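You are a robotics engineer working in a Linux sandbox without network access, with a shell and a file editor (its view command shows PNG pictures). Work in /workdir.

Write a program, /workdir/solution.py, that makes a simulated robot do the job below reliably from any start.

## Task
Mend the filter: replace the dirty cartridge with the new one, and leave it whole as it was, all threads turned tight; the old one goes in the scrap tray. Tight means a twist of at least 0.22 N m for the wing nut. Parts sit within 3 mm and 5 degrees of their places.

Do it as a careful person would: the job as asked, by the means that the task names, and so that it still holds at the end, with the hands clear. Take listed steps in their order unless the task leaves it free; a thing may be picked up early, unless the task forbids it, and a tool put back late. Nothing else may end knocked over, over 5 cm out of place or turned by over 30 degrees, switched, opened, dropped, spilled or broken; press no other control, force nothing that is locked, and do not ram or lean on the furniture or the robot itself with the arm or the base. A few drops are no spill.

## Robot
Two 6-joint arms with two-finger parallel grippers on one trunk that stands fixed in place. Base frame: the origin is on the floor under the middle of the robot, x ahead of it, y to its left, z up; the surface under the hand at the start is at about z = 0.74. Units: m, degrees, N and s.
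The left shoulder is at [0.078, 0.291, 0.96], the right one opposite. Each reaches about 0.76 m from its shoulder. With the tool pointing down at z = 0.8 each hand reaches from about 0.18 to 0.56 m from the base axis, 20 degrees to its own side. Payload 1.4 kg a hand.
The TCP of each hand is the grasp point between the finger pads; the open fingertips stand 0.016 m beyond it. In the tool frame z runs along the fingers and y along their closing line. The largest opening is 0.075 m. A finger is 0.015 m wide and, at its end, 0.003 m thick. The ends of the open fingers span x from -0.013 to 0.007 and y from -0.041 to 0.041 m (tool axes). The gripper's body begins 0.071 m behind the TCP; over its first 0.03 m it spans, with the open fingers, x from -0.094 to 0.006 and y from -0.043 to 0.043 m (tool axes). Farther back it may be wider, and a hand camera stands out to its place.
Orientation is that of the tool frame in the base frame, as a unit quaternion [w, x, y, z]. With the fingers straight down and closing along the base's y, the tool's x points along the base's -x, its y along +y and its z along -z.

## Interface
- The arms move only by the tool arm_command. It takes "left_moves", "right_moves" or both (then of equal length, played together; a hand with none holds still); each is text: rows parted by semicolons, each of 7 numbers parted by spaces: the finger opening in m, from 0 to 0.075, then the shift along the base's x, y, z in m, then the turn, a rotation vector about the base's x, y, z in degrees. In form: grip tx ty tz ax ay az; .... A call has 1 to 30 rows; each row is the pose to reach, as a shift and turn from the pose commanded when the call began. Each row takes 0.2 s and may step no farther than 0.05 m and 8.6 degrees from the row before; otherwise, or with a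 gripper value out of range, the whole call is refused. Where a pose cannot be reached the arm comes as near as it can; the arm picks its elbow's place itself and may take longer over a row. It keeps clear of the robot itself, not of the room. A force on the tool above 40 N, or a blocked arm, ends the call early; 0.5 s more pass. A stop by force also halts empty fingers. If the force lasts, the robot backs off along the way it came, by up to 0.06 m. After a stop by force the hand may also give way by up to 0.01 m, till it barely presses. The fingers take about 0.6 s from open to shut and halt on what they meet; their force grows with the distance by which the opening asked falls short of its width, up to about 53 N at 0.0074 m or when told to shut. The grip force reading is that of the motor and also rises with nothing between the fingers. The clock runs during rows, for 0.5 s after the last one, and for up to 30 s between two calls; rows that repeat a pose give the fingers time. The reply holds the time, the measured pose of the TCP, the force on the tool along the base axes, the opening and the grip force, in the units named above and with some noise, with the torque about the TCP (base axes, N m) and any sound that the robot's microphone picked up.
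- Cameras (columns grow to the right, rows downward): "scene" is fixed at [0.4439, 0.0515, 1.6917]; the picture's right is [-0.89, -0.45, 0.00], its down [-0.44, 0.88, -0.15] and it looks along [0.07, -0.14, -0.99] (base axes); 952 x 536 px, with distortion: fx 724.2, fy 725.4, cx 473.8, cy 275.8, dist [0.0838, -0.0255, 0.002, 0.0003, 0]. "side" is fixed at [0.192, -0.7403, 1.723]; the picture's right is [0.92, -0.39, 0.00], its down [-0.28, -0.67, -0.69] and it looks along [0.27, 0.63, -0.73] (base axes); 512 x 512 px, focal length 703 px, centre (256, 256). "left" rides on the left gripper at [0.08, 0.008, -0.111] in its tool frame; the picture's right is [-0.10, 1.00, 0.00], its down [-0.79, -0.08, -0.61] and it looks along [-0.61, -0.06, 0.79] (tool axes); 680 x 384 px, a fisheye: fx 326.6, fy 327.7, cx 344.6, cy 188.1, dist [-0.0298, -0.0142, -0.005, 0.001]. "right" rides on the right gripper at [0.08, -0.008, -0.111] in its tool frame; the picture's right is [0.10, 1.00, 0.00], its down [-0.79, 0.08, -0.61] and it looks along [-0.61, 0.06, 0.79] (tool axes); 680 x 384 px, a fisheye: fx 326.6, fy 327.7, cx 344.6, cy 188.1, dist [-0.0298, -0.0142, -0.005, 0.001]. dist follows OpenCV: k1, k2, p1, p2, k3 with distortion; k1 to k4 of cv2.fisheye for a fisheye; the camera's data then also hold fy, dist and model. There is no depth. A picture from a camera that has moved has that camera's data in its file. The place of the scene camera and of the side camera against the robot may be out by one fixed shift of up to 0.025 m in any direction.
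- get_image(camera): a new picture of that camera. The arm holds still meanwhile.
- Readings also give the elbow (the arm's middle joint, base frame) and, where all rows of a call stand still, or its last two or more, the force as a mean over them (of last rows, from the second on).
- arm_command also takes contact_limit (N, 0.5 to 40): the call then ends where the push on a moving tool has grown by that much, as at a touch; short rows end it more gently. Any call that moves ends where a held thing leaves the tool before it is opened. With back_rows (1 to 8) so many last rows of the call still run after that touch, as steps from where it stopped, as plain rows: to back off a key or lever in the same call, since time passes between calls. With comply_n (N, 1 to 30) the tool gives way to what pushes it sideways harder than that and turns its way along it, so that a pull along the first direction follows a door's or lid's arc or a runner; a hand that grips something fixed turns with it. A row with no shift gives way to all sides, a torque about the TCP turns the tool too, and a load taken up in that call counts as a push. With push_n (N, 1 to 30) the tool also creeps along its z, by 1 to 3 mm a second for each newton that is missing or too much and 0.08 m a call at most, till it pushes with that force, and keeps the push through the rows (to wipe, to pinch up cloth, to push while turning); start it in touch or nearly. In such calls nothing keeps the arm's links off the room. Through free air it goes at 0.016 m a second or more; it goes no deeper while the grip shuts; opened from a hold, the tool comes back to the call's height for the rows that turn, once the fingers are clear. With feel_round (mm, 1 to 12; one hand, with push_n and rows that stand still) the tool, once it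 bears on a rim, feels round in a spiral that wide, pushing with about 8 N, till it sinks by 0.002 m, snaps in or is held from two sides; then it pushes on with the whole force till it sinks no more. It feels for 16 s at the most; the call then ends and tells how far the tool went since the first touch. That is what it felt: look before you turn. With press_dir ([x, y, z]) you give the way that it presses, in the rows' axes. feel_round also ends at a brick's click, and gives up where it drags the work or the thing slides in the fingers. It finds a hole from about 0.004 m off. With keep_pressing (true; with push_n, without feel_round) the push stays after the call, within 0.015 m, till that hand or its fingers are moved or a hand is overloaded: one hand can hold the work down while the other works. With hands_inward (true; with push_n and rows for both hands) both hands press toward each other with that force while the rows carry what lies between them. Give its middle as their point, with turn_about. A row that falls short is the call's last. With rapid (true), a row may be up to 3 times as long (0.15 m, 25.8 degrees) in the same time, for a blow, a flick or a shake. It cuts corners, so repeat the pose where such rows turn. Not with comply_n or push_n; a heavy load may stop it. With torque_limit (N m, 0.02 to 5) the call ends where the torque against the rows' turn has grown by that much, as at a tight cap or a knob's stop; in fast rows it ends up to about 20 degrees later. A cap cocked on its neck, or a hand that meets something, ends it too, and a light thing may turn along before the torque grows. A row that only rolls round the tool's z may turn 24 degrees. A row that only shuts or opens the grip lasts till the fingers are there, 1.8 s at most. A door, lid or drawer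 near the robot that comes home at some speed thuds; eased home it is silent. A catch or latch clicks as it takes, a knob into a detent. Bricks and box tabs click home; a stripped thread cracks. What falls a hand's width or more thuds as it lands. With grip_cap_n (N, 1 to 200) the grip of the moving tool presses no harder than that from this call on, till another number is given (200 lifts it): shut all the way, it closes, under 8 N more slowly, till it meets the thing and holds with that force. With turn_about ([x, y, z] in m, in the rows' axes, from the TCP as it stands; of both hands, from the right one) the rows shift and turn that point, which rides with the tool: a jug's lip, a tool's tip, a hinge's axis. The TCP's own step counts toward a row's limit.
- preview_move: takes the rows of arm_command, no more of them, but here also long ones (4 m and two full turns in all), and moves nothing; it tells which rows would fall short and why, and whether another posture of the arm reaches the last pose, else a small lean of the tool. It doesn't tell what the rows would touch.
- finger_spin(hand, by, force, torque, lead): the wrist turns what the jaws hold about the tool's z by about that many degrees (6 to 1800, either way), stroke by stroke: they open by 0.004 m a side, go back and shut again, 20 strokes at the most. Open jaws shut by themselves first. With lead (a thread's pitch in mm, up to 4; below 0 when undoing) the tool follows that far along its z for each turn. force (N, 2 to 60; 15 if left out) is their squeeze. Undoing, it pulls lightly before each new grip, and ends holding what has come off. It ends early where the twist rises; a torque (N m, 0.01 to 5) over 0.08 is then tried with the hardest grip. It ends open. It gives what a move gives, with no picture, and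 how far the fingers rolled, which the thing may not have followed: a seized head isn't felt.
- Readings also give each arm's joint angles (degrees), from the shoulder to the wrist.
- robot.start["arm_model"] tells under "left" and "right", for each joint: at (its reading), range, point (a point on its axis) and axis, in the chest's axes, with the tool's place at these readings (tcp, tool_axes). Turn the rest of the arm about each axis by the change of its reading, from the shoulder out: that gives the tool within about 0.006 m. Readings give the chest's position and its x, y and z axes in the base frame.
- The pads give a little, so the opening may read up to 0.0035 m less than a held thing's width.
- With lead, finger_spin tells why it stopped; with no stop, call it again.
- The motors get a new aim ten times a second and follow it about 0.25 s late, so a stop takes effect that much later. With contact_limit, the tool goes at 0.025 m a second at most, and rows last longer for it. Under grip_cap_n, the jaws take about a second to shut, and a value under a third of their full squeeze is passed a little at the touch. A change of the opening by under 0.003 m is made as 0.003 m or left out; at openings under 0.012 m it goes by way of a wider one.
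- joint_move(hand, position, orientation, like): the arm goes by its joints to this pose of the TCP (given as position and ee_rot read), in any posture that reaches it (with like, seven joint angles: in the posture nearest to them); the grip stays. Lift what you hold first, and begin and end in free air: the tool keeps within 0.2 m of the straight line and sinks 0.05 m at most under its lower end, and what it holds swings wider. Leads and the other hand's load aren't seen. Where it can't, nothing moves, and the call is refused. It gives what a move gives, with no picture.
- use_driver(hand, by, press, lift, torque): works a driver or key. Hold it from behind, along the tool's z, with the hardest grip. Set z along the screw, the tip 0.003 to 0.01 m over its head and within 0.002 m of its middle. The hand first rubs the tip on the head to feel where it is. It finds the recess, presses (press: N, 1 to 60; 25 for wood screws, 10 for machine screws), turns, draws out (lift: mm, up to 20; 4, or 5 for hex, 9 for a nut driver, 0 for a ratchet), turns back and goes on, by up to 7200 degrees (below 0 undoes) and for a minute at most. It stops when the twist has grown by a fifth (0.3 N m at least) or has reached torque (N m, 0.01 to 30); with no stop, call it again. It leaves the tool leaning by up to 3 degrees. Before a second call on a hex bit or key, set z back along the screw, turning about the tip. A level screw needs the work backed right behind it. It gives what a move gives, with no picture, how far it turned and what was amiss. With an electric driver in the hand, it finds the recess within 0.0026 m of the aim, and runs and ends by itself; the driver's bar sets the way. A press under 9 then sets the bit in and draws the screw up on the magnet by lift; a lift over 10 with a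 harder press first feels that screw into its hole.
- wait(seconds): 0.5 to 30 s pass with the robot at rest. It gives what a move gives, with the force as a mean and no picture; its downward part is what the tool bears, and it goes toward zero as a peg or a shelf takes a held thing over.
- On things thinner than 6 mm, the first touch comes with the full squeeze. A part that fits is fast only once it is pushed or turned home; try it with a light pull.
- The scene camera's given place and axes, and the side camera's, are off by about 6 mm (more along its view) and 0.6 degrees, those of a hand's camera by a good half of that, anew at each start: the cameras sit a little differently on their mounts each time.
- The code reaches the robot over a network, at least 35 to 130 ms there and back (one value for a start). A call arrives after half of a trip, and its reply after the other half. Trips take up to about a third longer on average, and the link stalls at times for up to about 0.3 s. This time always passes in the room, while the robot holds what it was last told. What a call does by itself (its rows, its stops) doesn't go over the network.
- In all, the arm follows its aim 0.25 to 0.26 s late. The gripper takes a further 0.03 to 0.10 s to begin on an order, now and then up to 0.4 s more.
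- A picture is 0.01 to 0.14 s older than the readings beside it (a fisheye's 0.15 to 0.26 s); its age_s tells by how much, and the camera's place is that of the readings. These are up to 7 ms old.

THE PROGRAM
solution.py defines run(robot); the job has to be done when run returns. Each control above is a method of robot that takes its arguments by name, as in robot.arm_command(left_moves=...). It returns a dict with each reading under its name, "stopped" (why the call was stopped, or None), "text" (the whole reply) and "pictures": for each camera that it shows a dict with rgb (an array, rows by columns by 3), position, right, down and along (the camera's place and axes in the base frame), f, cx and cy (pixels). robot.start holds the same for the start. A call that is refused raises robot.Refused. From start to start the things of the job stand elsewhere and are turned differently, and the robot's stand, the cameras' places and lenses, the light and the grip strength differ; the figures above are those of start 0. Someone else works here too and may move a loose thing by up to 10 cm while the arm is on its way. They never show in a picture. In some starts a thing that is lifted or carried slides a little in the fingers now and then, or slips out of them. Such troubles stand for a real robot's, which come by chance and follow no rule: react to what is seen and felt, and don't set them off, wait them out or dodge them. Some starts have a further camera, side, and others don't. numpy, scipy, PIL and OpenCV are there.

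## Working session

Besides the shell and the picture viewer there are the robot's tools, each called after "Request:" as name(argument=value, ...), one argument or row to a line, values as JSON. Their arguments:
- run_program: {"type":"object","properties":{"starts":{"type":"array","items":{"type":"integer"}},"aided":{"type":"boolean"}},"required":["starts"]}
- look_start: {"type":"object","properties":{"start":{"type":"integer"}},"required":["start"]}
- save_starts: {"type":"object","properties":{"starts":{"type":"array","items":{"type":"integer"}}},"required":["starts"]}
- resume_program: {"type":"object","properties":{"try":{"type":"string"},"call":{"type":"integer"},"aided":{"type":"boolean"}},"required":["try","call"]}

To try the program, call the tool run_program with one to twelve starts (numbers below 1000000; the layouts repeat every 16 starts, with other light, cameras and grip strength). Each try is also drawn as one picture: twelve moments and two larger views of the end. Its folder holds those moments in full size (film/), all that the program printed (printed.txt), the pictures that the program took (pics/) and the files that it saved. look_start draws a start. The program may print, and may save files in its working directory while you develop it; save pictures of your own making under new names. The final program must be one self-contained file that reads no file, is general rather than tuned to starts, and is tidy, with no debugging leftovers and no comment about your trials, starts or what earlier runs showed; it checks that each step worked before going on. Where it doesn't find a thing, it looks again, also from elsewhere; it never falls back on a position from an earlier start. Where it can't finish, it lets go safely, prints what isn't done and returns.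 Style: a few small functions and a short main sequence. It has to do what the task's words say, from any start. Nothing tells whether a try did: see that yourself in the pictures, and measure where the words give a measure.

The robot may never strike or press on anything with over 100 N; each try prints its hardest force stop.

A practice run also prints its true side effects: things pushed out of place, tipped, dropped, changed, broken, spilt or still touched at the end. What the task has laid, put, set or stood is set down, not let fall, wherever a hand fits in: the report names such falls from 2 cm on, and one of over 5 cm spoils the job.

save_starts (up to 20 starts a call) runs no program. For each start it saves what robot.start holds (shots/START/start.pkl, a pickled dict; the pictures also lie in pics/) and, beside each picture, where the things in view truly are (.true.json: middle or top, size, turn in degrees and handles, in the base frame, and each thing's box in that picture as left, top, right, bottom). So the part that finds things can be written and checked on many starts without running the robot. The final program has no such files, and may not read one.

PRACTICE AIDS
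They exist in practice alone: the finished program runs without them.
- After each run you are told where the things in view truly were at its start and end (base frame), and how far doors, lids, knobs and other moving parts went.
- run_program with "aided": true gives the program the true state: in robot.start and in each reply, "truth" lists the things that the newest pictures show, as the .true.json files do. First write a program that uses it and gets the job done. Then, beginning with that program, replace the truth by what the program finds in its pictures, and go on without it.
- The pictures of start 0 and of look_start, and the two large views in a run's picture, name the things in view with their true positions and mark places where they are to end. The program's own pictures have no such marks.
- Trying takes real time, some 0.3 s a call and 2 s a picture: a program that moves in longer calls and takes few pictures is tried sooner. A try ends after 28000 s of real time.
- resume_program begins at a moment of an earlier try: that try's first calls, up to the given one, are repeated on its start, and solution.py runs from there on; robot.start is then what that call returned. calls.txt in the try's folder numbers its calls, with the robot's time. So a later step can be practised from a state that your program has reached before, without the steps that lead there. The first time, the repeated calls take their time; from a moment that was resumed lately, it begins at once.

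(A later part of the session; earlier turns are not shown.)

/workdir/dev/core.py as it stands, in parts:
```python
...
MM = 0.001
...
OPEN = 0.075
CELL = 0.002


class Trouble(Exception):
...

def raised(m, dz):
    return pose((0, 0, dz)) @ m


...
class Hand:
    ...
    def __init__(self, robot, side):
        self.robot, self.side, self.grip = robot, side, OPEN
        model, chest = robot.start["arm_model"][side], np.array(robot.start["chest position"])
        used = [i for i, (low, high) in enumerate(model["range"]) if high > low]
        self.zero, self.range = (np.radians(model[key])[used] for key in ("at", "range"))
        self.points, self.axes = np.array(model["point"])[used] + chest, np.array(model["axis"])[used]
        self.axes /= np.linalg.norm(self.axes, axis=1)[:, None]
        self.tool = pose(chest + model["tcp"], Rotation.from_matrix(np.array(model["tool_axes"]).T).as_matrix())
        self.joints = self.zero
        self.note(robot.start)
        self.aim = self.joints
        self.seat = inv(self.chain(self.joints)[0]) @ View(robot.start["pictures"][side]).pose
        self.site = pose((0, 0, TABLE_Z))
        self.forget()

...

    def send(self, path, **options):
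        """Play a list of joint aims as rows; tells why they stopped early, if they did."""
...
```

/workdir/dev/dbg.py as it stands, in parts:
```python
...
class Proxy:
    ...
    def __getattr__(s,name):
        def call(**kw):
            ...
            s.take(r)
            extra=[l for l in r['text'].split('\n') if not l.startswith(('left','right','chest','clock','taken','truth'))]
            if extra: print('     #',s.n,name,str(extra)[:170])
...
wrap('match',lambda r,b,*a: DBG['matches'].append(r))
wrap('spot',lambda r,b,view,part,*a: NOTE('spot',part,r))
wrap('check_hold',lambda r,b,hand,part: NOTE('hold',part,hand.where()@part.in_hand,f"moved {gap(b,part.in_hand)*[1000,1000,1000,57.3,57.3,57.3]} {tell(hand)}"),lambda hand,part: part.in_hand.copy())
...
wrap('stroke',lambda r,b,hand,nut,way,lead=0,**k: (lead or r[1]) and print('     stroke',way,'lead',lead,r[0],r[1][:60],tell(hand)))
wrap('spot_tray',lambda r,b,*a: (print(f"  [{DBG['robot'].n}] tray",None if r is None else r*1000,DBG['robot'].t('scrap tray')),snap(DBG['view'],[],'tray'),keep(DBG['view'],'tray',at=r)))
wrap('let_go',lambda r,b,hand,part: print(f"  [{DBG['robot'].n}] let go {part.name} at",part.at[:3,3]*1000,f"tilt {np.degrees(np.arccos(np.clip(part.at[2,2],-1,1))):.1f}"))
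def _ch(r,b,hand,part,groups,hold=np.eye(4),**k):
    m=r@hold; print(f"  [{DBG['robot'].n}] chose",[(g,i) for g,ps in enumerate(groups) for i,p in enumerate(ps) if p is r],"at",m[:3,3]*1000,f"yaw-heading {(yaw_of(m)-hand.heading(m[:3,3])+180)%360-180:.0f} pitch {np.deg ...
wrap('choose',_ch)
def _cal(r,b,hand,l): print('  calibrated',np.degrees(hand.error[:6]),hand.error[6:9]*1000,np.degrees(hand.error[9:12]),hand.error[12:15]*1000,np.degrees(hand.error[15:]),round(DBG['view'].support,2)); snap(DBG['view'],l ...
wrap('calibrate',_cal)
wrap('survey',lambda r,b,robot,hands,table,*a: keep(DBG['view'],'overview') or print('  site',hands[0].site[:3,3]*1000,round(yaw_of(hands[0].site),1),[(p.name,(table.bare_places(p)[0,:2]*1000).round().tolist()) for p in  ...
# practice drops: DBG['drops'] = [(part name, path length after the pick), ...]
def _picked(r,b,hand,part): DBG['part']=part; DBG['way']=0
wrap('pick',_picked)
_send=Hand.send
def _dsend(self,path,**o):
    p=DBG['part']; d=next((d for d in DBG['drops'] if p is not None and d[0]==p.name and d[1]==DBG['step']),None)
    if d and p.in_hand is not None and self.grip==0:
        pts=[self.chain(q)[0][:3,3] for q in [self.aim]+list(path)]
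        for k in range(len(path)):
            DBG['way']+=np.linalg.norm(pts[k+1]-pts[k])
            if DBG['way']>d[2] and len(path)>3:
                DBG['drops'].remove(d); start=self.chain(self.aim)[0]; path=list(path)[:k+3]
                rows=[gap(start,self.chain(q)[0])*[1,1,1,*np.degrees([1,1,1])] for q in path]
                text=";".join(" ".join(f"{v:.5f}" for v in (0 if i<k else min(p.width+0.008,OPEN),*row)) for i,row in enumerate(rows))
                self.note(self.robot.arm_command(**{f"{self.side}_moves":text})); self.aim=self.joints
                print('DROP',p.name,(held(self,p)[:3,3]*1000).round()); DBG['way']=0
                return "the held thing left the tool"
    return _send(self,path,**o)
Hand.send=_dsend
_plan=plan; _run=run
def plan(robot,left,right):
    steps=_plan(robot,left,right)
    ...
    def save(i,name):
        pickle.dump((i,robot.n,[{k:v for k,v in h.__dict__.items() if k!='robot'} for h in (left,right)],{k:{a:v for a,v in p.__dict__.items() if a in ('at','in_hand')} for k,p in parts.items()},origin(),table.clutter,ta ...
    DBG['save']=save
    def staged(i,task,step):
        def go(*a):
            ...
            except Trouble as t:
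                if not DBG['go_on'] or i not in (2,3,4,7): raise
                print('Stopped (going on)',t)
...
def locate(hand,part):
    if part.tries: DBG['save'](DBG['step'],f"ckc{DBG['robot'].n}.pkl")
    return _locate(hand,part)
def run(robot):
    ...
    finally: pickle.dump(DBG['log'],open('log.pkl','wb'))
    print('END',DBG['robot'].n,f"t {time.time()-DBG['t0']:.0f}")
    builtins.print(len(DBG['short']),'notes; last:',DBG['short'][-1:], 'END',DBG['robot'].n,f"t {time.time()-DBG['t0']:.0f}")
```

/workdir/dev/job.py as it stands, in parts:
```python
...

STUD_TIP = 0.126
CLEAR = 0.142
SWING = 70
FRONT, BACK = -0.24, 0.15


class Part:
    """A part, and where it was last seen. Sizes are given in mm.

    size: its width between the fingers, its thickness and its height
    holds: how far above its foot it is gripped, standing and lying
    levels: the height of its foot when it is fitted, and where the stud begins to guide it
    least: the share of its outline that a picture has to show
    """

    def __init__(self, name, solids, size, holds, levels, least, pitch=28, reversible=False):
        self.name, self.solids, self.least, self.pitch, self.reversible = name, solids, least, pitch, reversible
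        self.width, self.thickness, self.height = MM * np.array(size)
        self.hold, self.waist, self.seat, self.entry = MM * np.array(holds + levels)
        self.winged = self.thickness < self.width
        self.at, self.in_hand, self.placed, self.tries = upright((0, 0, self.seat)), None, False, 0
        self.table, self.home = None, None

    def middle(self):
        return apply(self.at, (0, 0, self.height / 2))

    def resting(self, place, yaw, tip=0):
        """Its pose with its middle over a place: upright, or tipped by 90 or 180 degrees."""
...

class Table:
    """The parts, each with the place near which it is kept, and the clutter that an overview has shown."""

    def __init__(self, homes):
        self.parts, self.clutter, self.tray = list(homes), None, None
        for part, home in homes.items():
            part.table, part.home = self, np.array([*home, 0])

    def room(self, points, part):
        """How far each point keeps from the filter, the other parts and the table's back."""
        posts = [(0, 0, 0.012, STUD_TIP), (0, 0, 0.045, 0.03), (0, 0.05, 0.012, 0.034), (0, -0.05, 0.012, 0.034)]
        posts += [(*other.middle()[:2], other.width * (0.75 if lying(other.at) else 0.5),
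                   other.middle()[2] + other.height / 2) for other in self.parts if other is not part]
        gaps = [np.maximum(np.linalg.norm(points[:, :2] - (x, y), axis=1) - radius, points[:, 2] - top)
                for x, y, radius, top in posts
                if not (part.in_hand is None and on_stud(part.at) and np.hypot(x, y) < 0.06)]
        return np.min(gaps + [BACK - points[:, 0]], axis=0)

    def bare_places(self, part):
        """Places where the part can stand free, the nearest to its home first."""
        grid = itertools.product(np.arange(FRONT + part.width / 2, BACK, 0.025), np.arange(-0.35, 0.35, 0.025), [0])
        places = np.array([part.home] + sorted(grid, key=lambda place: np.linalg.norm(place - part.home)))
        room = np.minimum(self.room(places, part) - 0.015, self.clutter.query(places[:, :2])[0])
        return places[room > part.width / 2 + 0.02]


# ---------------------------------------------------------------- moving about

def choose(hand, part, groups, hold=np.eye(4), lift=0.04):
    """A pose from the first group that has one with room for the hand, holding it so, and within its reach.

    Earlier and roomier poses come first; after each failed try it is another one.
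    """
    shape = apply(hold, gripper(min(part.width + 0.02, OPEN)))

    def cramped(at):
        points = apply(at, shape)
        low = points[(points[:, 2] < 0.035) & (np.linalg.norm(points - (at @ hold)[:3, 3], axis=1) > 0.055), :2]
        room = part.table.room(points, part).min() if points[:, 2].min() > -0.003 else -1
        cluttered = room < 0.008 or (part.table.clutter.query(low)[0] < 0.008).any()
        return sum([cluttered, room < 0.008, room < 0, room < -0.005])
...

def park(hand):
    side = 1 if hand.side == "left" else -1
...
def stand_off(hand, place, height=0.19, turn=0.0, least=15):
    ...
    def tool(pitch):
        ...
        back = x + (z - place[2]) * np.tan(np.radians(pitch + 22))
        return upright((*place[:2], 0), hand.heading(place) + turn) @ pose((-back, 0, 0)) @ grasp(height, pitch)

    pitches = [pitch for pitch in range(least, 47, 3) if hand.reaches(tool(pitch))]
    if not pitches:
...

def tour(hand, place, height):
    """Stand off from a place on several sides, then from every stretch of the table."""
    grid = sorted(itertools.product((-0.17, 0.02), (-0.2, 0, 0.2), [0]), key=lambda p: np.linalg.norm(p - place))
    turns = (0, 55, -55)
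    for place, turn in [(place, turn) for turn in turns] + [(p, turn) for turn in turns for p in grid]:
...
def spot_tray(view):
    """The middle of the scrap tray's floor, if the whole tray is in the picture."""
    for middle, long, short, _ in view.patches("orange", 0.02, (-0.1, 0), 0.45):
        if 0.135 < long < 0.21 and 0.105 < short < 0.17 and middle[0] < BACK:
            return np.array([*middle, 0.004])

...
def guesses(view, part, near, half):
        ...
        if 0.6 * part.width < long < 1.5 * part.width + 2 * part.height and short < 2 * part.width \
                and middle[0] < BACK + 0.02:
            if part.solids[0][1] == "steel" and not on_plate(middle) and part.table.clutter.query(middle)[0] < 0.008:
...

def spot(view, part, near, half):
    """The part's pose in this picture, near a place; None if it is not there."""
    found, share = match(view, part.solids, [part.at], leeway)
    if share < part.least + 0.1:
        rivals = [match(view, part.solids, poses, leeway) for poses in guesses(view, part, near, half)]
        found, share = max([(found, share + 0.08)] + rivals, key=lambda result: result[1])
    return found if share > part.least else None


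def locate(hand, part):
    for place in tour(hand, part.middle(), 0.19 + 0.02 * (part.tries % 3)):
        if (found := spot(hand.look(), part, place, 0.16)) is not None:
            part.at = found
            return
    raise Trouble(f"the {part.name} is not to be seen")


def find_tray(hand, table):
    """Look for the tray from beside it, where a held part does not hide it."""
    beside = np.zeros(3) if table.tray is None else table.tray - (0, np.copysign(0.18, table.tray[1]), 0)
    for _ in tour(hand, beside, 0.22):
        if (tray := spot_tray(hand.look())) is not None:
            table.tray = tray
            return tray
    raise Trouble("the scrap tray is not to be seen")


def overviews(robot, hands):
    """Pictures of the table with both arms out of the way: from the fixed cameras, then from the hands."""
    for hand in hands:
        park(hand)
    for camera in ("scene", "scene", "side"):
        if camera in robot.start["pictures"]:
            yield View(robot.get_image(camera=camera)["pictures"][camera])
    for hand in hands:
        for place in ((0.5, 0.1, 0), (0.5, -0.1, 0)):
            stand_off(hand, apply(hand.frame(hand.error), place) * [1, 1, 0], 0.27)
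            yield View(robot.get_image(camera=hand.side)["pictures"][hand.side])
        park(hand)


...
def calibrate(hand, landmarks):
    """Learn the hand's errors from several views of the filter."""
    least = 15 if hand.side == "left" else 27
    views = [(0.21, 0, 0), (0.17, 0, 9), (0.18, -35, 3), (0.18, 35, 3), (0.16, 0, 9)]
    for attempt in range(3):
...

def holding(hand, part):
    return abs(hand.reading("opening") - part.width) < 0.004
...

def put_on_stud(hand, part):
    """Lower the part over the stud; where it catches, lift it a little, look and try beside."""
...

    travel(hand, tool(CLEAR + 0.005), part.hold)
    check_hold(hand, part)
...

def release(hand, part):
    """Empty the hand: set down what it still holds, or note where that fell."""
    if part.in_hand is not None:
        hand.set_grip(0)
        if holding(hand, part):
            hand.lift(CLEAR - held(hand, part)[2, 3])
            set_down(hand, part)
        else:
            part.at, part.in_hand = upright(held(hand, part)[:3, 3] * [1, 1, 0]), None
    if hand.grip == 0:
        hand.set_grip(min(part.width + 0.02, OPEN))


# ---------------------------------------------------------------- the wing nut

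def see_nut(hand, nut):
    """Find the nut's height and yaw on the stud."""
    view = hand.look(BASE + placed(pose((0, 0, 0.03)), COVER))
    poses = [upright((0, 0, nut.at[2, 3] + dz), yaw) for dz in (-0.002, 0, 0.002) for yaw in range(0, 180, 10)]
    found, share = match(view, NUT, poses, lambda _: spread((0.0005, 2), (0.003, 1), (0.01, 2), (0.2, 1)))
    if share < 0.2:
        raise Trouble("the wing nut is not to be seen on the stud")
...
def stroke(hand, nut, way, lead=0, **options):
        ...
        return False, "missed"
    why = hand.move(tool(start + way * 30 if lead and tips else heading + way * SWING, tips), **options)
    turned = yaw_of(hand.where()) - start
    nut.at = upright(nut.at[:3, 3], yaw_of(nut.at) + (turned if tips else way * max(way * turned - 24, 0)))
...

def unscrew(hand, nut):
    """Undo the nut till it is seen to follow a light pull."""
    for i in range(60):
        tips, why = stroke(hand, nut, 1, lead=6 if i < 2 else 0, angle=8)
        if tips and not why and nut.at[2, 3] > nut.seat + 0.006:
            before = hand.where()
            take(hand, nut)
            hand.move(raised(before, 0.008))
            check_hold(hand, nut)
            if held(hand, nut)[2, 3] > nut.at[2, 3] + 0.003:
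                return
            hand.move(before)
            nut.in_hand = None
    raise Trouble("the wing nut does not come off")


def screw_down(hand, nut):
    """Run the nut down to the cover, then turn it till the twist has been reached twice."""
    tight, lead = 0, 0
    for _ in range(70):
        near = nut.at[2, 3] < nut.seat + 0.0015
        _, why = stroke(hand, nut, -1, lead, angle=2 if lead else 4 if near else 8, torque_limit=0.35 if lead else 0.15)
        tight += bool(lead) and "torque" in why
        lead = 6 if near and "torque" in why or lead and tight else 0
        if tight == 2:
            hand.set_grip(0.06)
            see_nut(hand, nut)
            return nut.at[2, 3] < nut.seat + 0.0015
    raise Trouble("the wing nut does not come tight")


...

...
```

```bash
cd /workdir/dev; python3 - <<'E'
s=open('core.py').read()
def rep(a,b,n=1):
    global s
    assert s.count(a)==n,(a,s.count(a))
    s=s.replace(a,b)
rep('''CELL = 0.002
''','''CELL = 0.002
UP = np.array([0, 0, 1])
''')
rep('''def raised(m, dz):
    return pose((0, 0, dz)) @ m
''','''def raised(m, distance, up=UP):
    return pose(distance * up) @ m
''')
rep('''        used = [i for i, (low, high) in enumerate(model["range"]) if high > low]
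        self.zero, self.range = (np.radians(model[key])[used] for key in ("at", "range"))
        self.points, self.axes = np.array(model["point"])[used] + chest, np.array(model["axis"])[used]
''','''        self.used = [i for i, (low, high) in enumerate(model["range"]) if high > low]
        self.zero, self.range = (np.radians(model[key])[self.used] for key in ("at", "range"))
        self.points, self.axes = np.array(model["point"])[self.used] + chest, np.array(model["axis"])[self.used]
''')
rep('''        self.robot, self.side, self.grip = robot, side, OPEN
''','''        self.robot, self.side, self.other = robot, side, None
        self.grip, self.span = OPEN, OPEN
''')
rep('''        self.joints = self.zero
        self.note(robot.start)
''','''        self.note(robot.start)
''')
rep('''                                 self.joints)[0]
        return reply
''','''                                 np.radians(self.reading("joint angles"))[self.used])[0]
''')
a=s.index('    def send(self'); 
s=s[:a]+'''    def between(self, first, last):
        """Joint aims that lead from the first to the last in steps that a row can take."""
        d = gap(self.chain(first)[0], self.chain(last)[0])
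        if np.linalg.norm(d[:3]) < 0.048 and np.linalg.norm(d[3:]) < np.radians(8.4):
            return [last]
        return self.between(first, (first + last) / 2) + self.between((first + last) / 2, last)

    def send(self, path, **options):
        """Play a list of joint aims as rows; tells why they stopped early, if they did."""
        path = [aim for pair in zip([self.aim] + path, path) for aim in self.between(*pair)]
        while path:
            count = 20 if len(path) > 24 else len(path)
            aims, path = [self.aim] + path[:count], path[count:]
            start, *poses = (self.chain(aim)[0] for aim in aims)
            rows = [(self.grip, *d[:3], *np.degrees(d[3:])) for d in (gap(start, m) for m in poses)]
            text = ";".join(" ".join(f"{v:.5f}" for v in row) for row in rows)
            self.note(self.robot.arm_command(**{f"{self.side}_moves": text}, **options))
            why = self.reply["stopped"] or ""
            cut = why or f"{self.side} hand out of reach" in self.reply["text"]
            self.aim = self.joints if cut else aims[-1]
            if why or np.linalg.norm(gap(poses[-1], self.chain(self.joints)[0])[:3]) > (0.012 if cut else 0.05):
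                return why or f"the {self.side} hand fell short"
        return ""

    def move(self, target, angle=6.0, **options):
        start, joints = self.where(), self.joints
        d = gap(start, target)
        n = int(np.ceil(max(np.linalg.norm(d[:3]) / 0.025, np.degrees(np.linalg.norm(d[3:])) / angle, 1)))
        path = [joints := self.joints_for(shifted(start, d * k / n), joints) for k in range(1, n + 1)]
        return self.send(path + path[-1:], **options)

    def follow(self, stops):
        """Go through free air from stop to stop, and learn by how much the arm trails its aim."""
        for stop in stops:
            if np.linalg.norm(gap(self.where(), stop)) > 0.005:
                if why := self.move(stop):
                    raise Trouble(why)
                self.aim = self.aim + 0.4 * (self.joints - self.aim)

    def steer(self, target):
        """A short move that also makes up for what friction and sag have left."""
        return self.send([self.aim + 0.8 * (self.joints_for(target, self.joints) - self.joints)] * 2)

    def settle(self, target, within=0.0015):
        self.move(target)
        for _ in range(3):
            if np.linalg.norm(gap(self.where(), target)[:3]) > within:
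                self.steer(target)

    def lift(self, height):
        start = self.where()
        for dz in np.arange(0.008, height + 0.008, 0.008):
            if self.steer(raised(start, dz)):
                break

    def lower(self, target, guided=0.0, up=UP):
        """Sink to the target, unsteered over the last `guided` of the way, and tell how much of it is left.

        It ends early where something bears the hand.
        """
        def left():
            return gap(target, self.where())[:3] @ up

        self.move(raised(target, max(left() - 0.006, 0), up))
        stalled = 0
        while stalled < 0.006 and (way := left()) > 0.0007:
            step = min(np.clip(abs(way - guided) / 3, 0.002, 0.005), way + 0.0005)
            if self.steer(raised(target, way - step, up) if way > guided else raised(self.where(), -step, up)):
                break
            stalled = stalled + step if way - left() < 0.2 * step else 0
        return left()

    def set_grip(self, opening, **options):
        self.grip = min(opening, OPEN)
        self.send([self.aim] * 2, **options)
'''
open('core.py','w').write(s)

s=open('job.py').read()
a=s.index('STUD_TIP = 0.126'); b=s.index('    def middle(self)')
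s=s[:a]+'''STUD_TIP = 0.126
CLEAR, LOW = 0.142, 0.05
FRONT, BACK = -0.24, 0.125
STAND_FACE, STAND_TOP = 0.163, 0.135
SLACK = 0.017
SWING = 70


class Part:
    """A part, and where it was last seen. Sizes are given in mm.

    size: its width between the fingers, its thickness and its height
    holds: how far above its foot it is gripped, standing and lying
    levels: the height of its foot when it is fitted, and where the stud begins to guide it
    least: the share of its outline that a picture has to show
    neck: the height and the width of a narrower hold
    """

    def __init__(self, name, solids, size, holds, levels, least, pitch=28, reversible=False, neck=()):
        self.name, self.solids, self.least, self.pitch, self.reversible = name, solids, least, pitch, reversible
        self.width, self.thickness, self.height = MM * np.array(size)
        self.hold, self.waist, self.seat, self.entry, *self.neck = MM * np.array(holds + levels + neck)
        self.winged = self.thickness < self.width
        self.at, self.in_hand, self.placed, self.tried = upright((0, 0, self.seat)), None, False, []
        self.table, self.home = None, None

'''+s[b:]
a=s.index('class Table:'); b=s.index('def park(hand)')
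s=s[:a]+'''class Table:
    """The parts, each with the place near which it is kept, the tray, and the clutter that an overview has shown."""

    def __init__(self, homes):
        self.parts, self.clutter, self.tray = list(homes), None, None
        for part, home in homes.items():
            part.table, part.home = self, np.array([*home, 0])


def room(hand, part, points):
    """How far each point keeps from all but this part."""
    table, (x, y, z) = part.table, points.T
    posts = [(0, 0, 0.012, STUD_TIP), (0, 0, 0.045, 0.03), (0, 0.05, 0.012, 0.034), (0, -0.05, 0.012, 0.034)]
    posts += [(*other.middle()[:2], other.width * (0.75 if lying(other.at) else 0.5),
               other.middle()[2] + other.height / 2) for other in table.parts if other is not part]
    if part.in_hand is None and on_stud(part.at):
        posts = [post for post in posts if np.hypot(*post[:2]) > 0.06]
    blocks = [(np.hypot(x - u, y - v) - radius, top) for u, v, radius, top in posts]
    blocks += [(np.maximum(abs(x) - 0.05, abs(y) - 0.085), 0.01),
               (table.clutter.query(points[:, :2])[0], 0.018),
               (apply(inv(hand.frame(hand.error)), points)[:, 0] - STAND_FACE, STAND_TOP),
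               (BACK + 0.3 * z - x, 0.27)]
    if table.tray is not None:
        u, v, _ = abs(apply(inv(table.tray), points)).T
        blocks.append((abs(np.maximum(u - 0.058, v - 0.073)) - 0.004, 0.032))
    return np.min([np.maximum(distance, z - top) for distance, top in blocks], axis=0)


def bare_places(hand, part):
    """Places where the part can stand free, the nearest to its home first."""
    grid = itertools.product(np.arange(FRONT + part.width / 2, BACK, 0.03), np.arange(-0.35, 0.35, 0.03), [0])
    places = np.array([part.home] + sorted(grid, key=lambda place: np.linalg.norm(place - part.home)))
    return places[room(hand, part, places) > part.width / 2 + 0.03]


# ---------------------------------------------------------------- moving about

def choose(hand, part, groups, lift=0.04):
    """A width and a tool pose within reach, from groups of poses with their width between the fingers.

    Poses with room for the hand come first, in their groups' order; those that were tried in vain come later.
    """
    def cramped(width, tool):
        points = apply(tool, gripper(min(width + SLACK, OPEN)))
        least = room(hand, part, points).min() if points[:, 2].min() > -0.003 else -1
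        again = sum(np.linalg.norm(gap(tool, other) * [25, 25, 25, 1, 1, 1]) < 0.4 for other in part.tried)
        return sum(least < bound for bound in (0.008, 0.003, 0)) + 2 * again if least > -0.005 else np.inf

    options = [(cramped(width, tool), i, width, tool) for i, (width, tools) in enumerate(groups) for tool in tools]
    for rank, _, width, tool in sorted(options, key=lambda option: (max(option[0], 1), option[1], option[0])):
        if rank < np.inf and all(map(hand.reaches, (tool, raised(tool, lift), raised(tool, -0.04, tool[:3, 2])))):
            part.tried.append(tool)
            return width, tool
    raise Trouble(f"the {hand.side} hand has no room for the {part.name}")


def carried(hand, part, start, end):
    """Stops that take the held part from over one tool pose to over another, high only where they have to."""
    shape = np.vstack([gripper(hand.span), apply(part.in_hand, [(0, 0, part.height / 2)])]
                      + [corners for corners, _, _ in placed(part.in_hand, part.solids)])
    way = [shifted(start, t * gap(start, end)) for t in np.linspace(0, 1, 30)]
    hang = max(-(shape @ m[2, :3]).min() for m in way)
    low, high = ([raised(m, z + hang - m[2, 3]) for m in way] for z in (LOW, CLEAR))
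    blocked = [i for i, m in enumerate(low) if room(hand, part, apply(m, shape)).min() < 0.014]
    if not blocked:
        return [low[0], low[-1]]
    i, j = blocked[0] - 1, blocked[-1] + 1
    return (([low[0], low[i], high[i]] if i >= 0 else [high[0]])
            + ([high[j], low[j], low[-1]] if j < len(way) else [high[-1]]))


def travel(hand, target, part=None):
    """Go clear of everything to the target; a wide turn leads through the middle of the wrist's range."""
    ends, way = [hand.where(), target], gap(hand.where(), target)
    if np.linalg.norm(way[3:]) > 1.8:
        halfway = target[:3, 3] - way[:3] / 2
        ends.insert(1, upright(halfway, hand.heading(halfway)) @ grasp(0, 25))
    if np.linalg.norm(way[:2]) < 0.02 and np.linalg.norm(way[3:5]) < 0.5:
        stops = []
    elif part:
        stops = [stop for pair in zip(ends, ends[1:]) for stop in carried(hand, part, *pair)]
    else:
        stops = [raised(m, max(CLEAR + 0.02 - m[2, 3], 0)) for m in ends]
    hand.follow(stops + [target])


'''+s[b:]
rep('''        return upright((*place[:2], 0), hand.heading(place) + turn) @ pose((-back, 0, 0)) @ grasp(height, pitch)

''','''        return upright(below, hand.heading(below) + turn) @ pose((-back, 0, 0)) @ grasp(height, pitch)

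    below = min(place[0], BACK - 0.06), place[1], 0
''')
rep('''    grid = sorted(itertools.product((-0.17, 0.02), (-0.2, 0, 0.2), [0]), key=lambda p: np.linalg.norm(p - place))
''','''    grid = itertools.product((-0.27, -0.13, 0.02), (-0.4, -0.2, 0, 0.2, 0.4), [0])
    grid = sorted(grid, key=lambda stretch: np.linalg.norm(stretch - place))
''')
rep('''def tour(hand, place, height):''','''def tour(hand, place, height=0.19):''')
rep('''    """The middle of the scrap tray's floor, if the whole tray is in the picture."""
    for middle, long, short, _ in view''','''    """The pose of the scrap tray's floor, if the whole tray is in the picture."""
    for middle, long, short, yaw in view''')
rep('''            return np.array([*middle, 0.004])''','''            return upright((*middle, 0.004), yaw)''')
rep('''and middle[0] < BACK + 0.02:''','''and middle[0] < BACK + 0.045:''')
rep('''and middle[0] < BACK:''','''and middle[0] < BACK + 0.025:''')
a=s.index('def spot(view'); b=s.index('def overviews')
s=s[:a]+'''def spot(view, part, near, half):
    """The part's likeliest pose in this picture, near a place, and how sure that is: over 1 is sure enough."""
    found, share = match(view, part.solids, [part.at], leeway)
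    if share < part.least + 0.1:
        rivals = [match(view, part.solids, poses, leeway) for poses in guesses(view, part, near, half)]
        found, share = max([(found, share + 0.08)] + rivals, key=lambda result: result[1])
    return found, share / part.least


def locate(hand, part):
    """Look round till the part is seen; what may be the part gets a closer look."""
    for place in tour(hand, part.middle()):
        found, sure = spot(hand.look(), part, place, 0.16)
        if 0.65 < sure <= 1:
            middle = apply(found, (0, 0, part.height / 2))
            with contextlib.suppress(Trouble):
                stand_off(hand, middle, 0.165)
                found, sure = spot(hand.look(), part, middle, 0.08)
        if sure > 1:
            part.at = found
            return
    raise Trouble(f"the {part.name} is not to be seen")


def find_spare(hand, part):
    """Find a part that stood on the table from the start, and no longer count it as clutter."""
    locate(hand, part)
    points = part.table.clutter.data
    part.table.clutter = KDTree(points[np.linalg.norm(points - part.middle()[:2], axis=1) > 0.055])


def find_tray(hand, table):
    for _ in tour(hand, np.zeros(3) if table.tray is None else table.tray[:3, 3], 0.24):
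        if (tray := spot_tray(hand.look())) is not None:
            table.tray = tray
            return tray
    raise Trouble("the scrap tray is not to be seen")


'''+s[b:]
rep('''    least = 15 if hand.side == "left" else 27
''','''    park(hand.other)
    least = 15 if hand.side == "left" else 27
''')
a=s.index('def holding(hand'); b=s.index('def put_on_stud')
s=s[:a]+'''def holding(hand):
    return abs(hand.reading("opening") - hand.span) < 0.004


def held(hand, part):
    return hand.where() @ part.in_hand


def check_hold(hand, part):
    """See how the part lies in the fingers now."""
    if not holding(hand):
        raise Trouble(f"the {part.name} is not in the fingers")
    view, tool, solids = hand.look(), hand.where(), placed(part.in_hand, part.solids)
    slid = [raised(tool, dz) @ pose((dx, 0, 0), (0, tilt, 0))
            for dz in np.arange(-0.012, 0.004, 0.003) for dx in (-0.002, 0, 0.002) for tilt in (-0.2, 0, 0.2)]
    firm, loose = (np.diag(np.square([0.0012, 0.0007, 0.002, 0.02, tilt, 0.03])) for tilt in (0.03, 0.08))
    found, share = match(view, solids, [tool], lambda _: firm)
    other, better = match(view, solids, slid, lambda _: loose)
    if better > max(share + 0.05, 0.9 * part.least):
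        found, share = other, better
    if share > 0.7 * part.least:
        part.in_hand = inv(tool) @ found @ part.in_hand


def upright_grips(hand, part):
    """Tool poses that hold a part which stands on its foot, or aslant one which stands on its head."""
    place = part.middle() - (0, 0, part.height / 2)
    yaws = hand.heading(place) + np.array([0, 30, -30, 60, -60, 90, -90])
    if part.winged:
        yaws = sorted(yaw_of(part.at) + np.array([0, 180]), key=lambda yaw: -np.cos(np.radians(yaw - yaws[0])))
    holds = ([grasp(part.hold, part.pitch + more) for more in (0, 8, 16)] if standing(part.at)
             else [grasp(part.waist, 50, 0.012)])
    return [(part.width, [upright(place, yaw) @ hold for yaw in yaws for hold in holds])]


def lying_grips(part):
    """Groups of tool poses that hold a fallen part.

    First those aslant, which a quarter turn of the wrist rights; then plain ones; last, by its neck or its ends.
    """
    along = np.degrees(np.arctan2(part.at[1, 2], part.at[0, 2]))
    depth = np.clip(0.025 - 0.72 * part.thickness, 0.003, 0.0125)

    def group(height, width, rolls, ways):
        return width, [upright(apply(part.at, (0, 0, height)), along + yaw) @ pose(turn=(roll, 0, 0))
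                       @ grasp(0, pitch, depth) for roll in rolls for yaw, pitch in ways]

    aslant = [(180, 50), (0, -40)] + [(0, 50), (180, -40)] * part.reversible
    plain = list(itertools.product((0, 180), (28, 12, 44)))
    groups = [group(part.waist, part.width, (0, 0.25, -0.25), ways) for ways in (aslant, plain)]
    if part.neck:
        groups.append(group(*part.neck, (0, 0.3, -0.3, 0.6, -0.6), aslant))
    elif not part.winged:
        groups.append(group(part.height / 2, part.height, [0], [(yaw + 90, pitch) for yaw, pitch in plain]))
    return groups


def approach(hand, part):
    """Point the open fingers at the part, and return the tool pose that holds it, after a last look."""
    for _ in range(4):
        middle, fitted = part.middle(), on_stud(part.at)
        groups = lying_grips(part) if lying(part.at) else upright_grips(hand, part)
        hand.span, tool = choose(hand, part, groups, CLEAR + 0.01 - part.at[2, 3] if fitted else 0.04)
        hand.set_grip(hand.span + SLACK)
        top = STUD_TIP if fitted else middle[2] + part.height / 2
        travel(hand, raised(tool, (top + 0.032 - tool[2, 3]) / tool[2, 2], tool[:3, 2]))
        found, sure = spot(hand.look(), part, middle, 0.14)
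        if sure <= 1:
            break
        change, part.at = gap(part.at, found), found
        turn = change[5] if part.winged or lying(found) else 0
        if np.linalg.norm(part.middle() - middle) < 0.007 and np.linalg.norm([*change[3:5], turn]) < 0.4:
            return pose(part.middle(), (0, 0, turn)) @ pose(-middle) @ tool
        part.tried.pop()
    raise Trouble(f"the {part.name} is no longer where it was")


def grip(hand, part):
    tool = approach(hand, part)
    if hand.lower(tool, up=-tool[:3, 2]) > 0.005:
        raise Trouble(f"the fingers do not get down beside the {part.name}")
    take(hand, part)
    hand.set_grip(0, grip_cap_n=40)
    if not holding(hand):
        raise Trouble(f"the fingers missed the {part.name}")


def take(hand, part):
    """Note the part's pose in the hand, with its y axis along the fingers' closing line if that runs across it."""
    tool = hand.where()
    if part.reversible and tool[:3, 2] @ part.at[:3, 2] > 0:
        part.at = part.at @ tipped(part.height / 2, 180)
    axis = part.at[:3, 2]
    x = np.cross(tool[:3, 1] if abs(tool[:3, 1] @ axis) < 0.7 else np.cross(axis, tool[:3, 2] * UP), axis)
    x /= np.linalg.norm(x)
    part.in_hand = inv(tool) @ pose(part.at[:3, 3], np.c_[x, np.cross(axis, x), axis])
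    part.placed = False


def pick(hand, part):
    (unscrew if part.winged and on_stud(part.at) else grip)(hand, part)
    part.tried = []
    hand.lift(CLEAR - held(hand, part)[2, 3] if on_stud(part.at) else 0.016)
    check_hold(hand, part)


def let_go(hand, part):
    hand.send([hand.joints] * 2)
    part.at, part.in_hand, part.tried = held(hand, part), None, []
    hand.set_grip(hand.span + SLACK)
    hand.lift(part.height - part.hold + 0.02)


def set_down(hand, part, places=None):
    """Set the part down: upright if the grip allows it, else lying with its top no longer turned away."""
    places = bare_places(hand, part) if places is None else places
    groups = [(hand.span, [part.resting(place, hand.heading(place) + turn, tip) @ inv(part.in_hand)
                           for place in places for turn in turns for tip in tips])
              for turns, tips in (((0, 45, -45, 90, -90), [0]), ((0, 180, 45, -45, 135, -135, 90, -90), [-90, 90]))]
    rest = choose(hand, part, groups)[1] @ part.in_hand
    travel(hand, raised(rest, 0.04) @ inv(part.in_hand), part)
    check_hold(hand, part)
    hand.lower(raised(rest, -0.006) @ inv(part.in_hand), 0.008)
    check_hold(hand, part)
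    if gap(rest, held(hand, part))[2] > 0.01:
        raise Trouble(f"the {part.name} does not get down")
    let_go(hand, part)


'''+s[b:]
rep('''    travel(hand, tool(CLEAR + 0.005), part.hold)''','''    travel(hand, tool(CLEAR + 0.003), part)''')
rep('''        if holding(hand, part):
            hand.lift(CLEAR - held(hand, part)[2, 3])
            set_down(hand, part)''','''        if holding(hand):
            hand.lift(CLEAR - held(hand, part)[2, 3] if on_plate(part.at[:2, 3]) or on_stud(held(hand, part)) else 0.02)
            set_down(hand, part)''')
rep('''    if hand.grip == 0:
        hand.set_grip(min(part.width + 0.02, OPEN))''','''    if hand.grip == 0:
        hand.set_grip(hand.span + SLACK)''')
a=s.index('def unscrew')
s=s[:a]+'''def unscrew(hand, nut):
    """Undo the nut till it is seen to follow a light pull."""
    hand.span = nut.width
    for i in range(60):
        tips, why = stroke(hand, nut, 1, lead=6 if i < 2 else 0, angle=8)
        if tips and not why and nut.at[2, 3] > nut.seat + 0.006:
            aim, pulled = hand.aim, raised(hand.where(), 0.008)
            take(hand, nut)
            for _ in range(2):
                hand.steer(pulled)
            check_hold(hand, nut)
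            if held(hand, nut)[2, 3] > nut.at[2, 3] + 0.003:
                return
            hand.send([aim] * 2)
            nut.in_hand = None
    raise Trouble("the wing nut does not come off")


def screw_down(hand, nut):
    """Run the nut down till it meets the cover, then turn it slowly till the twist has been reached twice."""
    def seated():
        return nut.at[2, 3] < nut.seat + 0.0015

    stops = 0
    for _ in range(80):
        if stops:
            stops += "torque" in stroke(hand, nut, -1, lead=6, angle=2, torque_limit=0.35)[1]
        else:
            stops += "torque" in stroke(hand, nut, -1, angle=4 if seated() else 8, torque_limit=0.15)[1] and seated()
        if stops == 3:
            hand.set_grip(0.06)
            see_nut(hand, nut)
            return seated()
    raise Trouble("the wing nut does not come tight")


# ---------------------------------------------------------------- the job

def persist(hand, part, attempt):
    """Find the part and make the attempt, again and again till it tells that the work is done."""
    park(hand.other)
    part.tried = []
    for _ in range(10):
        locate(hand, part)
        try:
            if attempt():
                return
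        except (Trouble, hand.robot.Refused) as trouble:
            print(f"Trying again: {trouble}.")
            release(hand, part)
    raise Trouble(f"the {part.name} did not get to its place")


def bring(hand, part, put, there):
    """Pick the part up and put it, till it is seen to be there; failing that, the other hand sets it out first."""
    def attempt():
        if there() and part.placed:
            return True
        pick(hand, part)
        put()
        part.placed = True

    def set_out():
        pick(hand.other, part)
        set_down(hand.other, part)
        return True

    part.placed = False
    try:
        persist(hand, part, attempt)
    except Trouble as trouble:
        print(f"Trying the other hand: {trouble}.")
        persist(hand.other, part, set_out)
        persist(hand, part, attempt)


def remove(hand, part):
    bring(hand, part, lambda: set_down(hand, part), lambda: standing(part.at) and not on_stud(part.at))


def scrap(hand, part):
    def in_tray():
        x, y, z = abs(apply(inv(find_tray(hand, part.table)), part.middle()))
        return x < 0.045 and y < 0.06 and z < part.height / 2 + 0.012

    bring(hand, part, lambda: set_down(hand, part, [part.table.tray[:3, 3]]), in_tray)


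def install(hand, part):
    top = part.seat + (0.010 if part.winged else 0.002)
    bring(hand, part, lambda: (put_on_stud if standing(part.at) else set_down)(hand, part),
          lambda: on_stud(part.at) and part.at[2, 3] < top)


def tighten(hand, nut):
    persist(hand, nut, lambda: (screw_down if on_stud(nut.at) else install)(hand, nut))


def plan(robot, left, right):
    nut = Part("wing nut", NUT, (38.8, 17, 20), (19, 17), (111, 126), least=0.3, pitch=22)
    cover = Part("cover", COVER, (64.4, 64.4, 81), (53, 45), (30, 66), least=0.35, neck=(76, 25))
    spring = Part("spring", SPRING, (23, 23, 18), (20, 12), (74, 126), least=0.4, pitch=22)
    dirty = Part("dirty cartridge", DIRTY, (46, 46, 44), (30, 22), (30, 37), least=0.4, pitch=34, reversible=True)
    new = Part("new cartridge", CARTRIDGE, (46, 46, 44), (32, 22), (30, 37), least=0.27, reversible=True)
    table = Table({nut: (-0.115, 0.03), spring: (-0.105, -0.045), cover: (-0.19, -0.08),
                   new: (0, 0.18), dirty: (-0.1, -0.2)})
    new.at = upright(new.home)
    closed_filter = BASE + placed(cover.at, COVER)
    return [("find the filter", survey, robot, (left, right), table),
            ("sight the right hand", calibrate, right, closed_filter),
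            ("sight the left hand", calibrate, left, closed_filter),
            ("find the new cartridge", find_spare, left, new),
            ("take off the wing nut", remove, left, nut),
            ("take off the cover", remove, left, cover),
            ("take off the spring", remove, left, spring),
            ("put the dirty cartridge in the scrap tray", scrap, right, dirty),
            ("fit the new cartridge", install, left, new),
            ("fit the spring", install, left, spring),
            ("fit the cover", install, left, cover),
            ("fit the wing nut", install, left, nut),
            ("tighten the wing nut", tighten, left, nut)]


def run(robot):
    left, right = Hand(robot, "left"), Hand(robot, "right")
    left.other, right.other = right, left
    steps = plan(robot, left, right)
    for i, (_, step, *arguments) in enumerate(steps):
        try:
            step(*arguments)
        except (Trouble, robot.Refused) as trouble:
            print(f"Stopped: {trouble}. Not done: {'; '.join(task for task, *_ in steps[i:])}.")
            break
    for hand in (left, right):
        with contextlib.suppress(Trouble, robot.Refused):
            hand.set_grip(OPEN)
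            park(hand)
'''
a=s.index('def release'); b=s.index('# ---------------------------------------------------------------- the wing nut')
s=s[:a]+'''def release(hand, part):
    """Empty the hand: set down what it still holds, or note where that fell."""
    for _ in range(6):
        if part.in_hand is None:
            break
        with contextlib.suppress(Trouble, hand.robot.Refused):
            hand.set_grip(0)
            at = held(hand, part)
            if holding(hand):
                hand.lift(CLEAR - at[2, 3] if on_plate(at[:2, 3]) else 0.016)
                set_down(hand, part)
            else:
                part.at, part.in_hand = upright(at[:3, 3] * [1, 1, 0]), None
    if part.in_hand is not None:
        hand.lower(raised(hand.where(), -held(hand, part)[2, 3] - 0.03))
        let_go(hand, part)
    if hand.grip == 0:
        hand.set_grip(hand.span + SLACK)


'''+s[b:]
open('job.py','w').write(s)
E
python3 -m pyflakes core.py 2>/dev/null | head; cat core.py job.py > /tmp/all.py; python3 -m pyflakes /tmp/all.py; awk 'length>120{print FILENAME": "FNR}' core.py job.py
```

```text
python3.13: No module named pyflakes
```

```bash
cd /workdir/dev; cat > ed.py <<'E'
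class F:
    def __init__(s,f): s.f='/workdir/dev/'+f; s.s=open(s.f).read()
    def rep(s,a,b,n=1):
        assert s.s.count(a)==n,(a,s.s.count(a)); s.s=s.s.replace(a,b); s.save()
    def cut(s,a,b,new):
        assert s.s.count(a)==1,(a,s.s.count(a)); i=s.s.index(a); j=s.s.index(b,i) if b else len(s.s); s.s=s.s[:i]+new+s.s[j:]; s.save()
    def save(s): open(s.f,'w').write(s.s)
core,job,dbg=F('core.py'),F('job.py'),F('dbg.py')
E
python3 - <<'E'
exec(open('/workdir/dev/ed.py').read())
core.rep('''        path = [aim for pair in zip([self.aim] + path, path) for aim in self.between(*pair)]
        while path:
            count = 20 if len(path) > 24 else len(path)
            aims, path = [self.aim] + path[:count], path[count:]
''','''        while path:
            path = [aim for pair in zip([self.aim] + path, path) for aim in self.between(*pair)]
            aims, path = [self.aim] + path[:30], path[30:]
''')
job.cut('''    groups = [(hand.span, [part.resting(''','''    rest = choose(''','''    groups = [(hand.span, [part.resting(place, hand.heading(place) + turn + 180 * (tip > 0), tip) @ inv(part.in_hand)
                           for place in places for turn in (0, 45, -45, 90, -90) for tip in tips])
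              for tips in ([0], [-90, 90])]
''')
job.rep("np.cross(axis, tool[:3, 2] * UP)","np.cross(axis, UP)")
job.rep('''    why = hand.move(tool(start + way * 30 if lead and tips else heading + way * SWING, tips), **options)
''','''    why = hand.move(tool(start + way * (30 if tips else 54) if lead else heading + way * SWING, tips), **options)
''')
job.rep('''    part.tried = []
    hand.lift(CLEAR''','''    hand.lift(CLEAR''')
dbg.rep('''if not l.startswith(('left','right','chest','clock','taken','truth'))]''','''if not l.startswith(('left_','right_','left joints','right joints','chest','clock','taken','truth'))]''')
dbg.rep("wrap('spot',lambda r,b,view,part,*a: NOTE('spot',part,r))","wrap('spot',lambda r,b,view,part,*a: NOTE('spot',part,r[0] if r[1]>0.65 else None,'' if r[1]>1 else 'UNSURE',pic=r[1]>0.65 or DBG['robot'].n%3==0))")
dbg.rep("None if r is None else r*1000,DBG","None if r is None else (r[:3,3]*1000,round(yaw_of(r))),DBG")
dbg.cut("def _ch(","wrap('choose'",'''def _ch(r,b,hand,part,groups,*a,**k):
    w,m=r; print(f"  [{DBG['robot'].n}] chose",[(g,i) for g,(_,ps) in enumerate(groups) for i,p in enumerate(ps) if p is m],"at",m[:3,3]*1000,f"y-h {(yaw_of(m)-hand.heading(m[:3,3])+180)%360-180:.0f} pitch {np.degrees(np.arcsin(-m[2,0])):.0f} roll {np.degrees(np.arcsin(m[2,1])):.0f} room {room(hand,part,apply(m,gripper(min(w+SLACK,OPEN)))).min()*1000:.0f}")
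_follow=Hand.follow
def _dfollow(self,stops):
    e=[]
    for s in stops:
        _follow(self,[s]); e.append(gap(s,self.where())[:3]*1000)
    DBG.setdefault('res',[]).extend(e)
    if self.grip==0 and len(stops)>1: print('     via',[(s[:3,3]*1000).round().astype(int).tolist() for s in stops],'dz',np.array(e)[:,2])
Hand.follow=_dfollow
''')
dbg.rep("(table.bare_places(p)[0,:2]*1000)","(bare_places(hands[0],p)[0,:2]*1000)")
dbg.cut("def _dsend(","Hand.send=_dsend",'''def _dsend(self,path,**o):
    p=DBG['part']; d=next((d for d in DBG['drops'] if p is not None and d[0]==p.name and d[1]==DBG['step']),None)
    if d and p.in_hand is not None and self.grip==0:
        pts=[self.chain(q)[0][:3,3] for q in [self.aim]+list(path)]
        for k in range(len(path)):
            DBG['way']+=np.linalg.norm(pts[k+1]-pts[k])
            at=self.frame(self.error)@self.chain(path[k]+self.error[:6])[0]@p.in_hand
            if d[2](DBG['way'],at) and k<26:
                DBG['drops'].remove(d); start=self.chain(self.aim)[0]; path=(list(path)+[path[-1]]*2)[:k+3]
                rows=[gap(start,self.chain(q)[0])*[1,1,1,*np.degrees([1,1,1])] for q in path]
                text=";".join(" ".join(f"{v:.5f}" for v in (0 if i<=k else min(self.span+0.008,OPEN),*row)) for i,row in enumerate(rows))
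                self.note(self.robot.arm_command(**{f"{self.side}_moves":text})); self.aim=path[-1]
                print('DROP',p.name,(at[:3,3]*1000).round()); DBG['way']=0; self.grip=0
                _send(self,[self.aim]*3)
                return "the held thing left the tool"
    return _send(self,path,**o)
''')
dbg.rep('''def _picked(r,b,hand,part): DBG['part']=part; DBG['way']=0
wrap('pick',_picked)''','''def _picked(r,b,hand,part): DBG['part']=part; DBG['way']=0
wrap('take',_picked)''')
dbg.rep("if k!='robot'}","if k not in('robot','other')}")
dbg.rep("i not in (2,3,4,7)","i not in (4,5,6,7)")
dbg.rep("    if part.tries: DBG['save']","    if DBG['short']: DBG['save']")
dbg.rep("    print('END',DBG['robot'].n,","    if DBG.get('res'): print('trail',np.percentile(DBG['res'],[0,5,50,95,100],axis=0).T.round(1).tolist())\n    print('END',DBG['robot'].n,")
E
: > exp.py; ./mk.sh; cat > /tmp/dry.py <<'E'
# dry run of planning code
exec(open('/workdir/dev/off.py').read())
import time
class R: start=pickle.load(open('/workdir/runs/016_start16/start.pkl','rb')); Refused=ValueError
ck=pickle.load(open('/workdir/runs/016_start16/ck2.pkl','rb'))
L,Rr=Hand(R,'left'),Hand(R,'right'); L.__dict__.update(ck[2][0]); Rr.__dict__.update(pickle.load(open('/workdir/runs/016_start16/ck7.pkl','rb'))[2][1])
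steps=plan(R,L,Rr); P={a.name.split()[0]:a for s in steps for a in s if isinstance(a,Part)}; T=P['cover'].table
T.clutter=ck[5]; T.tray=upright((0.05,-0.23,0.004),0); P['new'].at=upright((0.062,0.118,0))
pts=T.clutter.data; T.clutter=KDTree(pts[np.linalg.norm(pts-(0.062,0.118),axis=1)>0.055])
def show(h,w,m): return f"w {w*1000:.0f} at {m[:3,3]*1000} y-h {(yaw_of(m)-h.heading(m[:3,3])+180)%360-180:.0f} pitch {np.degrees(np.arcsin(-m[2,0])):.0f} roll {np.degrees(np.arcsin(m[2,1])):.0f}"
def do(h,p,goal=None):
    p.tried=[]; t0=time.time()
    h.span,tool=choose(h,p,lying_grips(p) if lying(p.at) else upright_grips(h,p)); print(p.name,'grip',show(h,h.span,tool),'room %.0f'%(room(h,p,apply(tool,gripper(min(h.span+SLACK,OPEN)))).min()*1000))
    h.joints=h.joints_for(tool,h.zero); take(h,p); tool=raised(tool,CLEAR-p.at[2,3] if on_stud(p.at) else 0.016); h.joints=h.joints_for(tool,h.joints)
    h.follow=lambda stops: print('     via',[((s@p.in_hand)[:3,3]*1000).round().astype(int).tolist() for s in stops])
    if goal=='stud': at=upright((0,0,p.seat)); travel(h,upright((0,0,CLEAR+0.003),h.heading((0,0)))@inv(p.in_hand),p)
    else:
        places=bare_places(h,p) if goal is None else goal
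        groups=[(h.span,[p.resting(place,h.heading(place)+turn+180*(tip>0),tip)@inv(p.in_hand) for place in places for turn in (0,45,-45,90,-90) for tip in tips]) for tips in ([0],[-90,90])]
        w,m=choose(h,p,groups); at=m@p.in_hand; print('     rest',show(h,w,m),'up %.1f'%at[2,2],'t %.1f'%(time.time()-t0)); travel(h,raised(m,0.04),p)
    p.at,p.in_hand=at,None
if __name__=='__main__':
    for k in ('wing','cover','spring'): do(L,P[k])
    do(Rr,P['dirty'],[T.tray[:3,3]])
    for k in ('new','spring','cover','wing'): do(L,P[k],'stud')
    c=P['cover']
    for y in (0.1,-0.1):
      for yaw in (0,45,90,-90):
        c.at=c.resting((-0.337+(0.032 if abs(yaw)==90 else 0.041 if yaw==0 else 0.051),y,0),yaw,90)
        try: print(y,yaw,end=' '); do(L,c)
        except Trouble as t: print(t)
E
python3 /tmp/dry.py
```

```text
wing nut grip w 39 at [ -3.9   0.  131.7] y-h 30 pitch 22 roll 0 room 80
     rest w 39 at [-118.2   32.2   20.7] y-h -0 pitch 22 roll -0 up 1.0 t 0.6
     via [[0, 0, 142], [-59, 15, 142], [-59, 15, 50], [-115, 30, 50], [-115, 30, 40]]
cover grip w 64 at [-3.5  2.  84.2] y-h 0 pitch 28 roll 0 room 48
     rest w 64 at [-192.4  -76.7   54.2] y-h -0 pitch 28 roll 0 up 1.0 t 0.4
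     via [[0, 0, 142], [-65, -28, 142], [-65, -28, 50], [-190, -80, 50], [-190, -80, 40]]
spring grip w 23 at [-3.4  2.  95.7] y-h 0 pitch 22 roll 0 room 59
     rest w 23 at [-107.9  -42.4   21.7] y-h -0 pitch 22 roll 0 up 1.0 t 0.5
     via [[0, 0, 142], [-51, -22, 142], [-51, -22, 50], [-105, -45, 50], [-105, -45, 40]]
dirty cartridge grip w 46 at [-3.2 -2.6 60.8] y-h 0 pitch 34 roll 0 room 25
     rest w 46 at [  46.  -231.    34.8] y-h 0 pitch 34 roll -0 up 1.0 t 0.0
     via [[0, 0, 142], [14, -63, 142], [14, -63, 50], [50, -230, 50], [50, -230, 44]]
new cartridge grip w 46 at [ 58.1 116.9  33.2] y-h 30 pitch 28 roll 0 room 19
     via [[62, 118, 50], [30, 57, 50], [30, 57, 142], [0, 0, 142], [0, 0, 145]]
spring grip w 23 at [-107.9  -42.4   21.7] y-h 0 pitch 22 roll 0 room 8
     via [[-105, -45, 50], [-51, -22, 50], [-51, -22, 142], [0, 0, 142], [0, 0, 145]]
cover grip w 64 at [-192.4  -76.7   54.2] y-h 0 pitch 28 roll 0 room 20
     via [[-190, -80, 50], [-65, -28, 50], [-65, -28, 142], [0, 0, 142], [0, 0, 145]]
wing nut grip w 39 at [-118.2   32.2   20.7] y-h 0 pitch 22 roll 0 room 23
     via [[-115, 30, 50], [-71, 19, 50], [-71, 19, 142], [0, 0, 142], [0, 0, 145]]
0.1 0 cover grip w 64 at [-291.9  100.    36.4] y-h 48 pitch -40 roll 0 room 8
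     rest w 64 at [-192.5  -76.6   44.6] y-h 0 pitch 50 roll -0 up 1.0 t 0.7
     via [[-336, 100, 195], [-190, -80, 155], [-190, -80, 63], [-190, -80, 63], [-190, -80, 40]]
0.1 45 cover grip w 25 at [-262.   125.7   36.2] y-h 81 pitch -38 roll -17 room 9
     rest w 25 at [-192.5  -76.6   75.6] y-h 0 pitch 50 roll -0 up 1.0 t 0.7
     via [[-315, 71, 222], [-272, 56, 161], [-272, 56, 69], [-249, 49, 64], [-249, 49, 64], [-216, -22, 59], [-216, -22, 151], [-192, -76, 150], [-192, -76, 58], [-190, -80, 58], [-190, -80, 40]]
0.1 90 the left hand has no room for the cover
0.1 -90 the left hand has no room for the cover
-0.1 0 cover grip w 64 at [-291.9 -100.    36.4] y-h 69 pitch -40 roll 0 room 5
     rest w 64 at [-192.5  -76.6   44.6] y-h 0 pitch 50 roll -0 up 1.0 t 0.7
     via [[-336, -100, 195], [-190, -80, 155], [-190, -80, 63], [-190, -80, 63], [-190, -80, 40]]
-0.1 45 cover grip w 25 at [-257.9  -71.9   31.8] y-h -72 pitch 50 roll 0 room 22
     rest w 25 at [-190.3  -80.2   80.2] y-h 90 pitch -40 roll 0 up 1.0 t 0.7
     via [[-315, -129, 205], [-264, -149, 191], [-264, -149, 99], [-188, -135, 79], [-188, -135, 103], [-190, -80, 56], [-190, -80, 40]]
-0.1 90 the left hand has no room for the cover
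-0.1 -90 the left hand has no room for the cover
```

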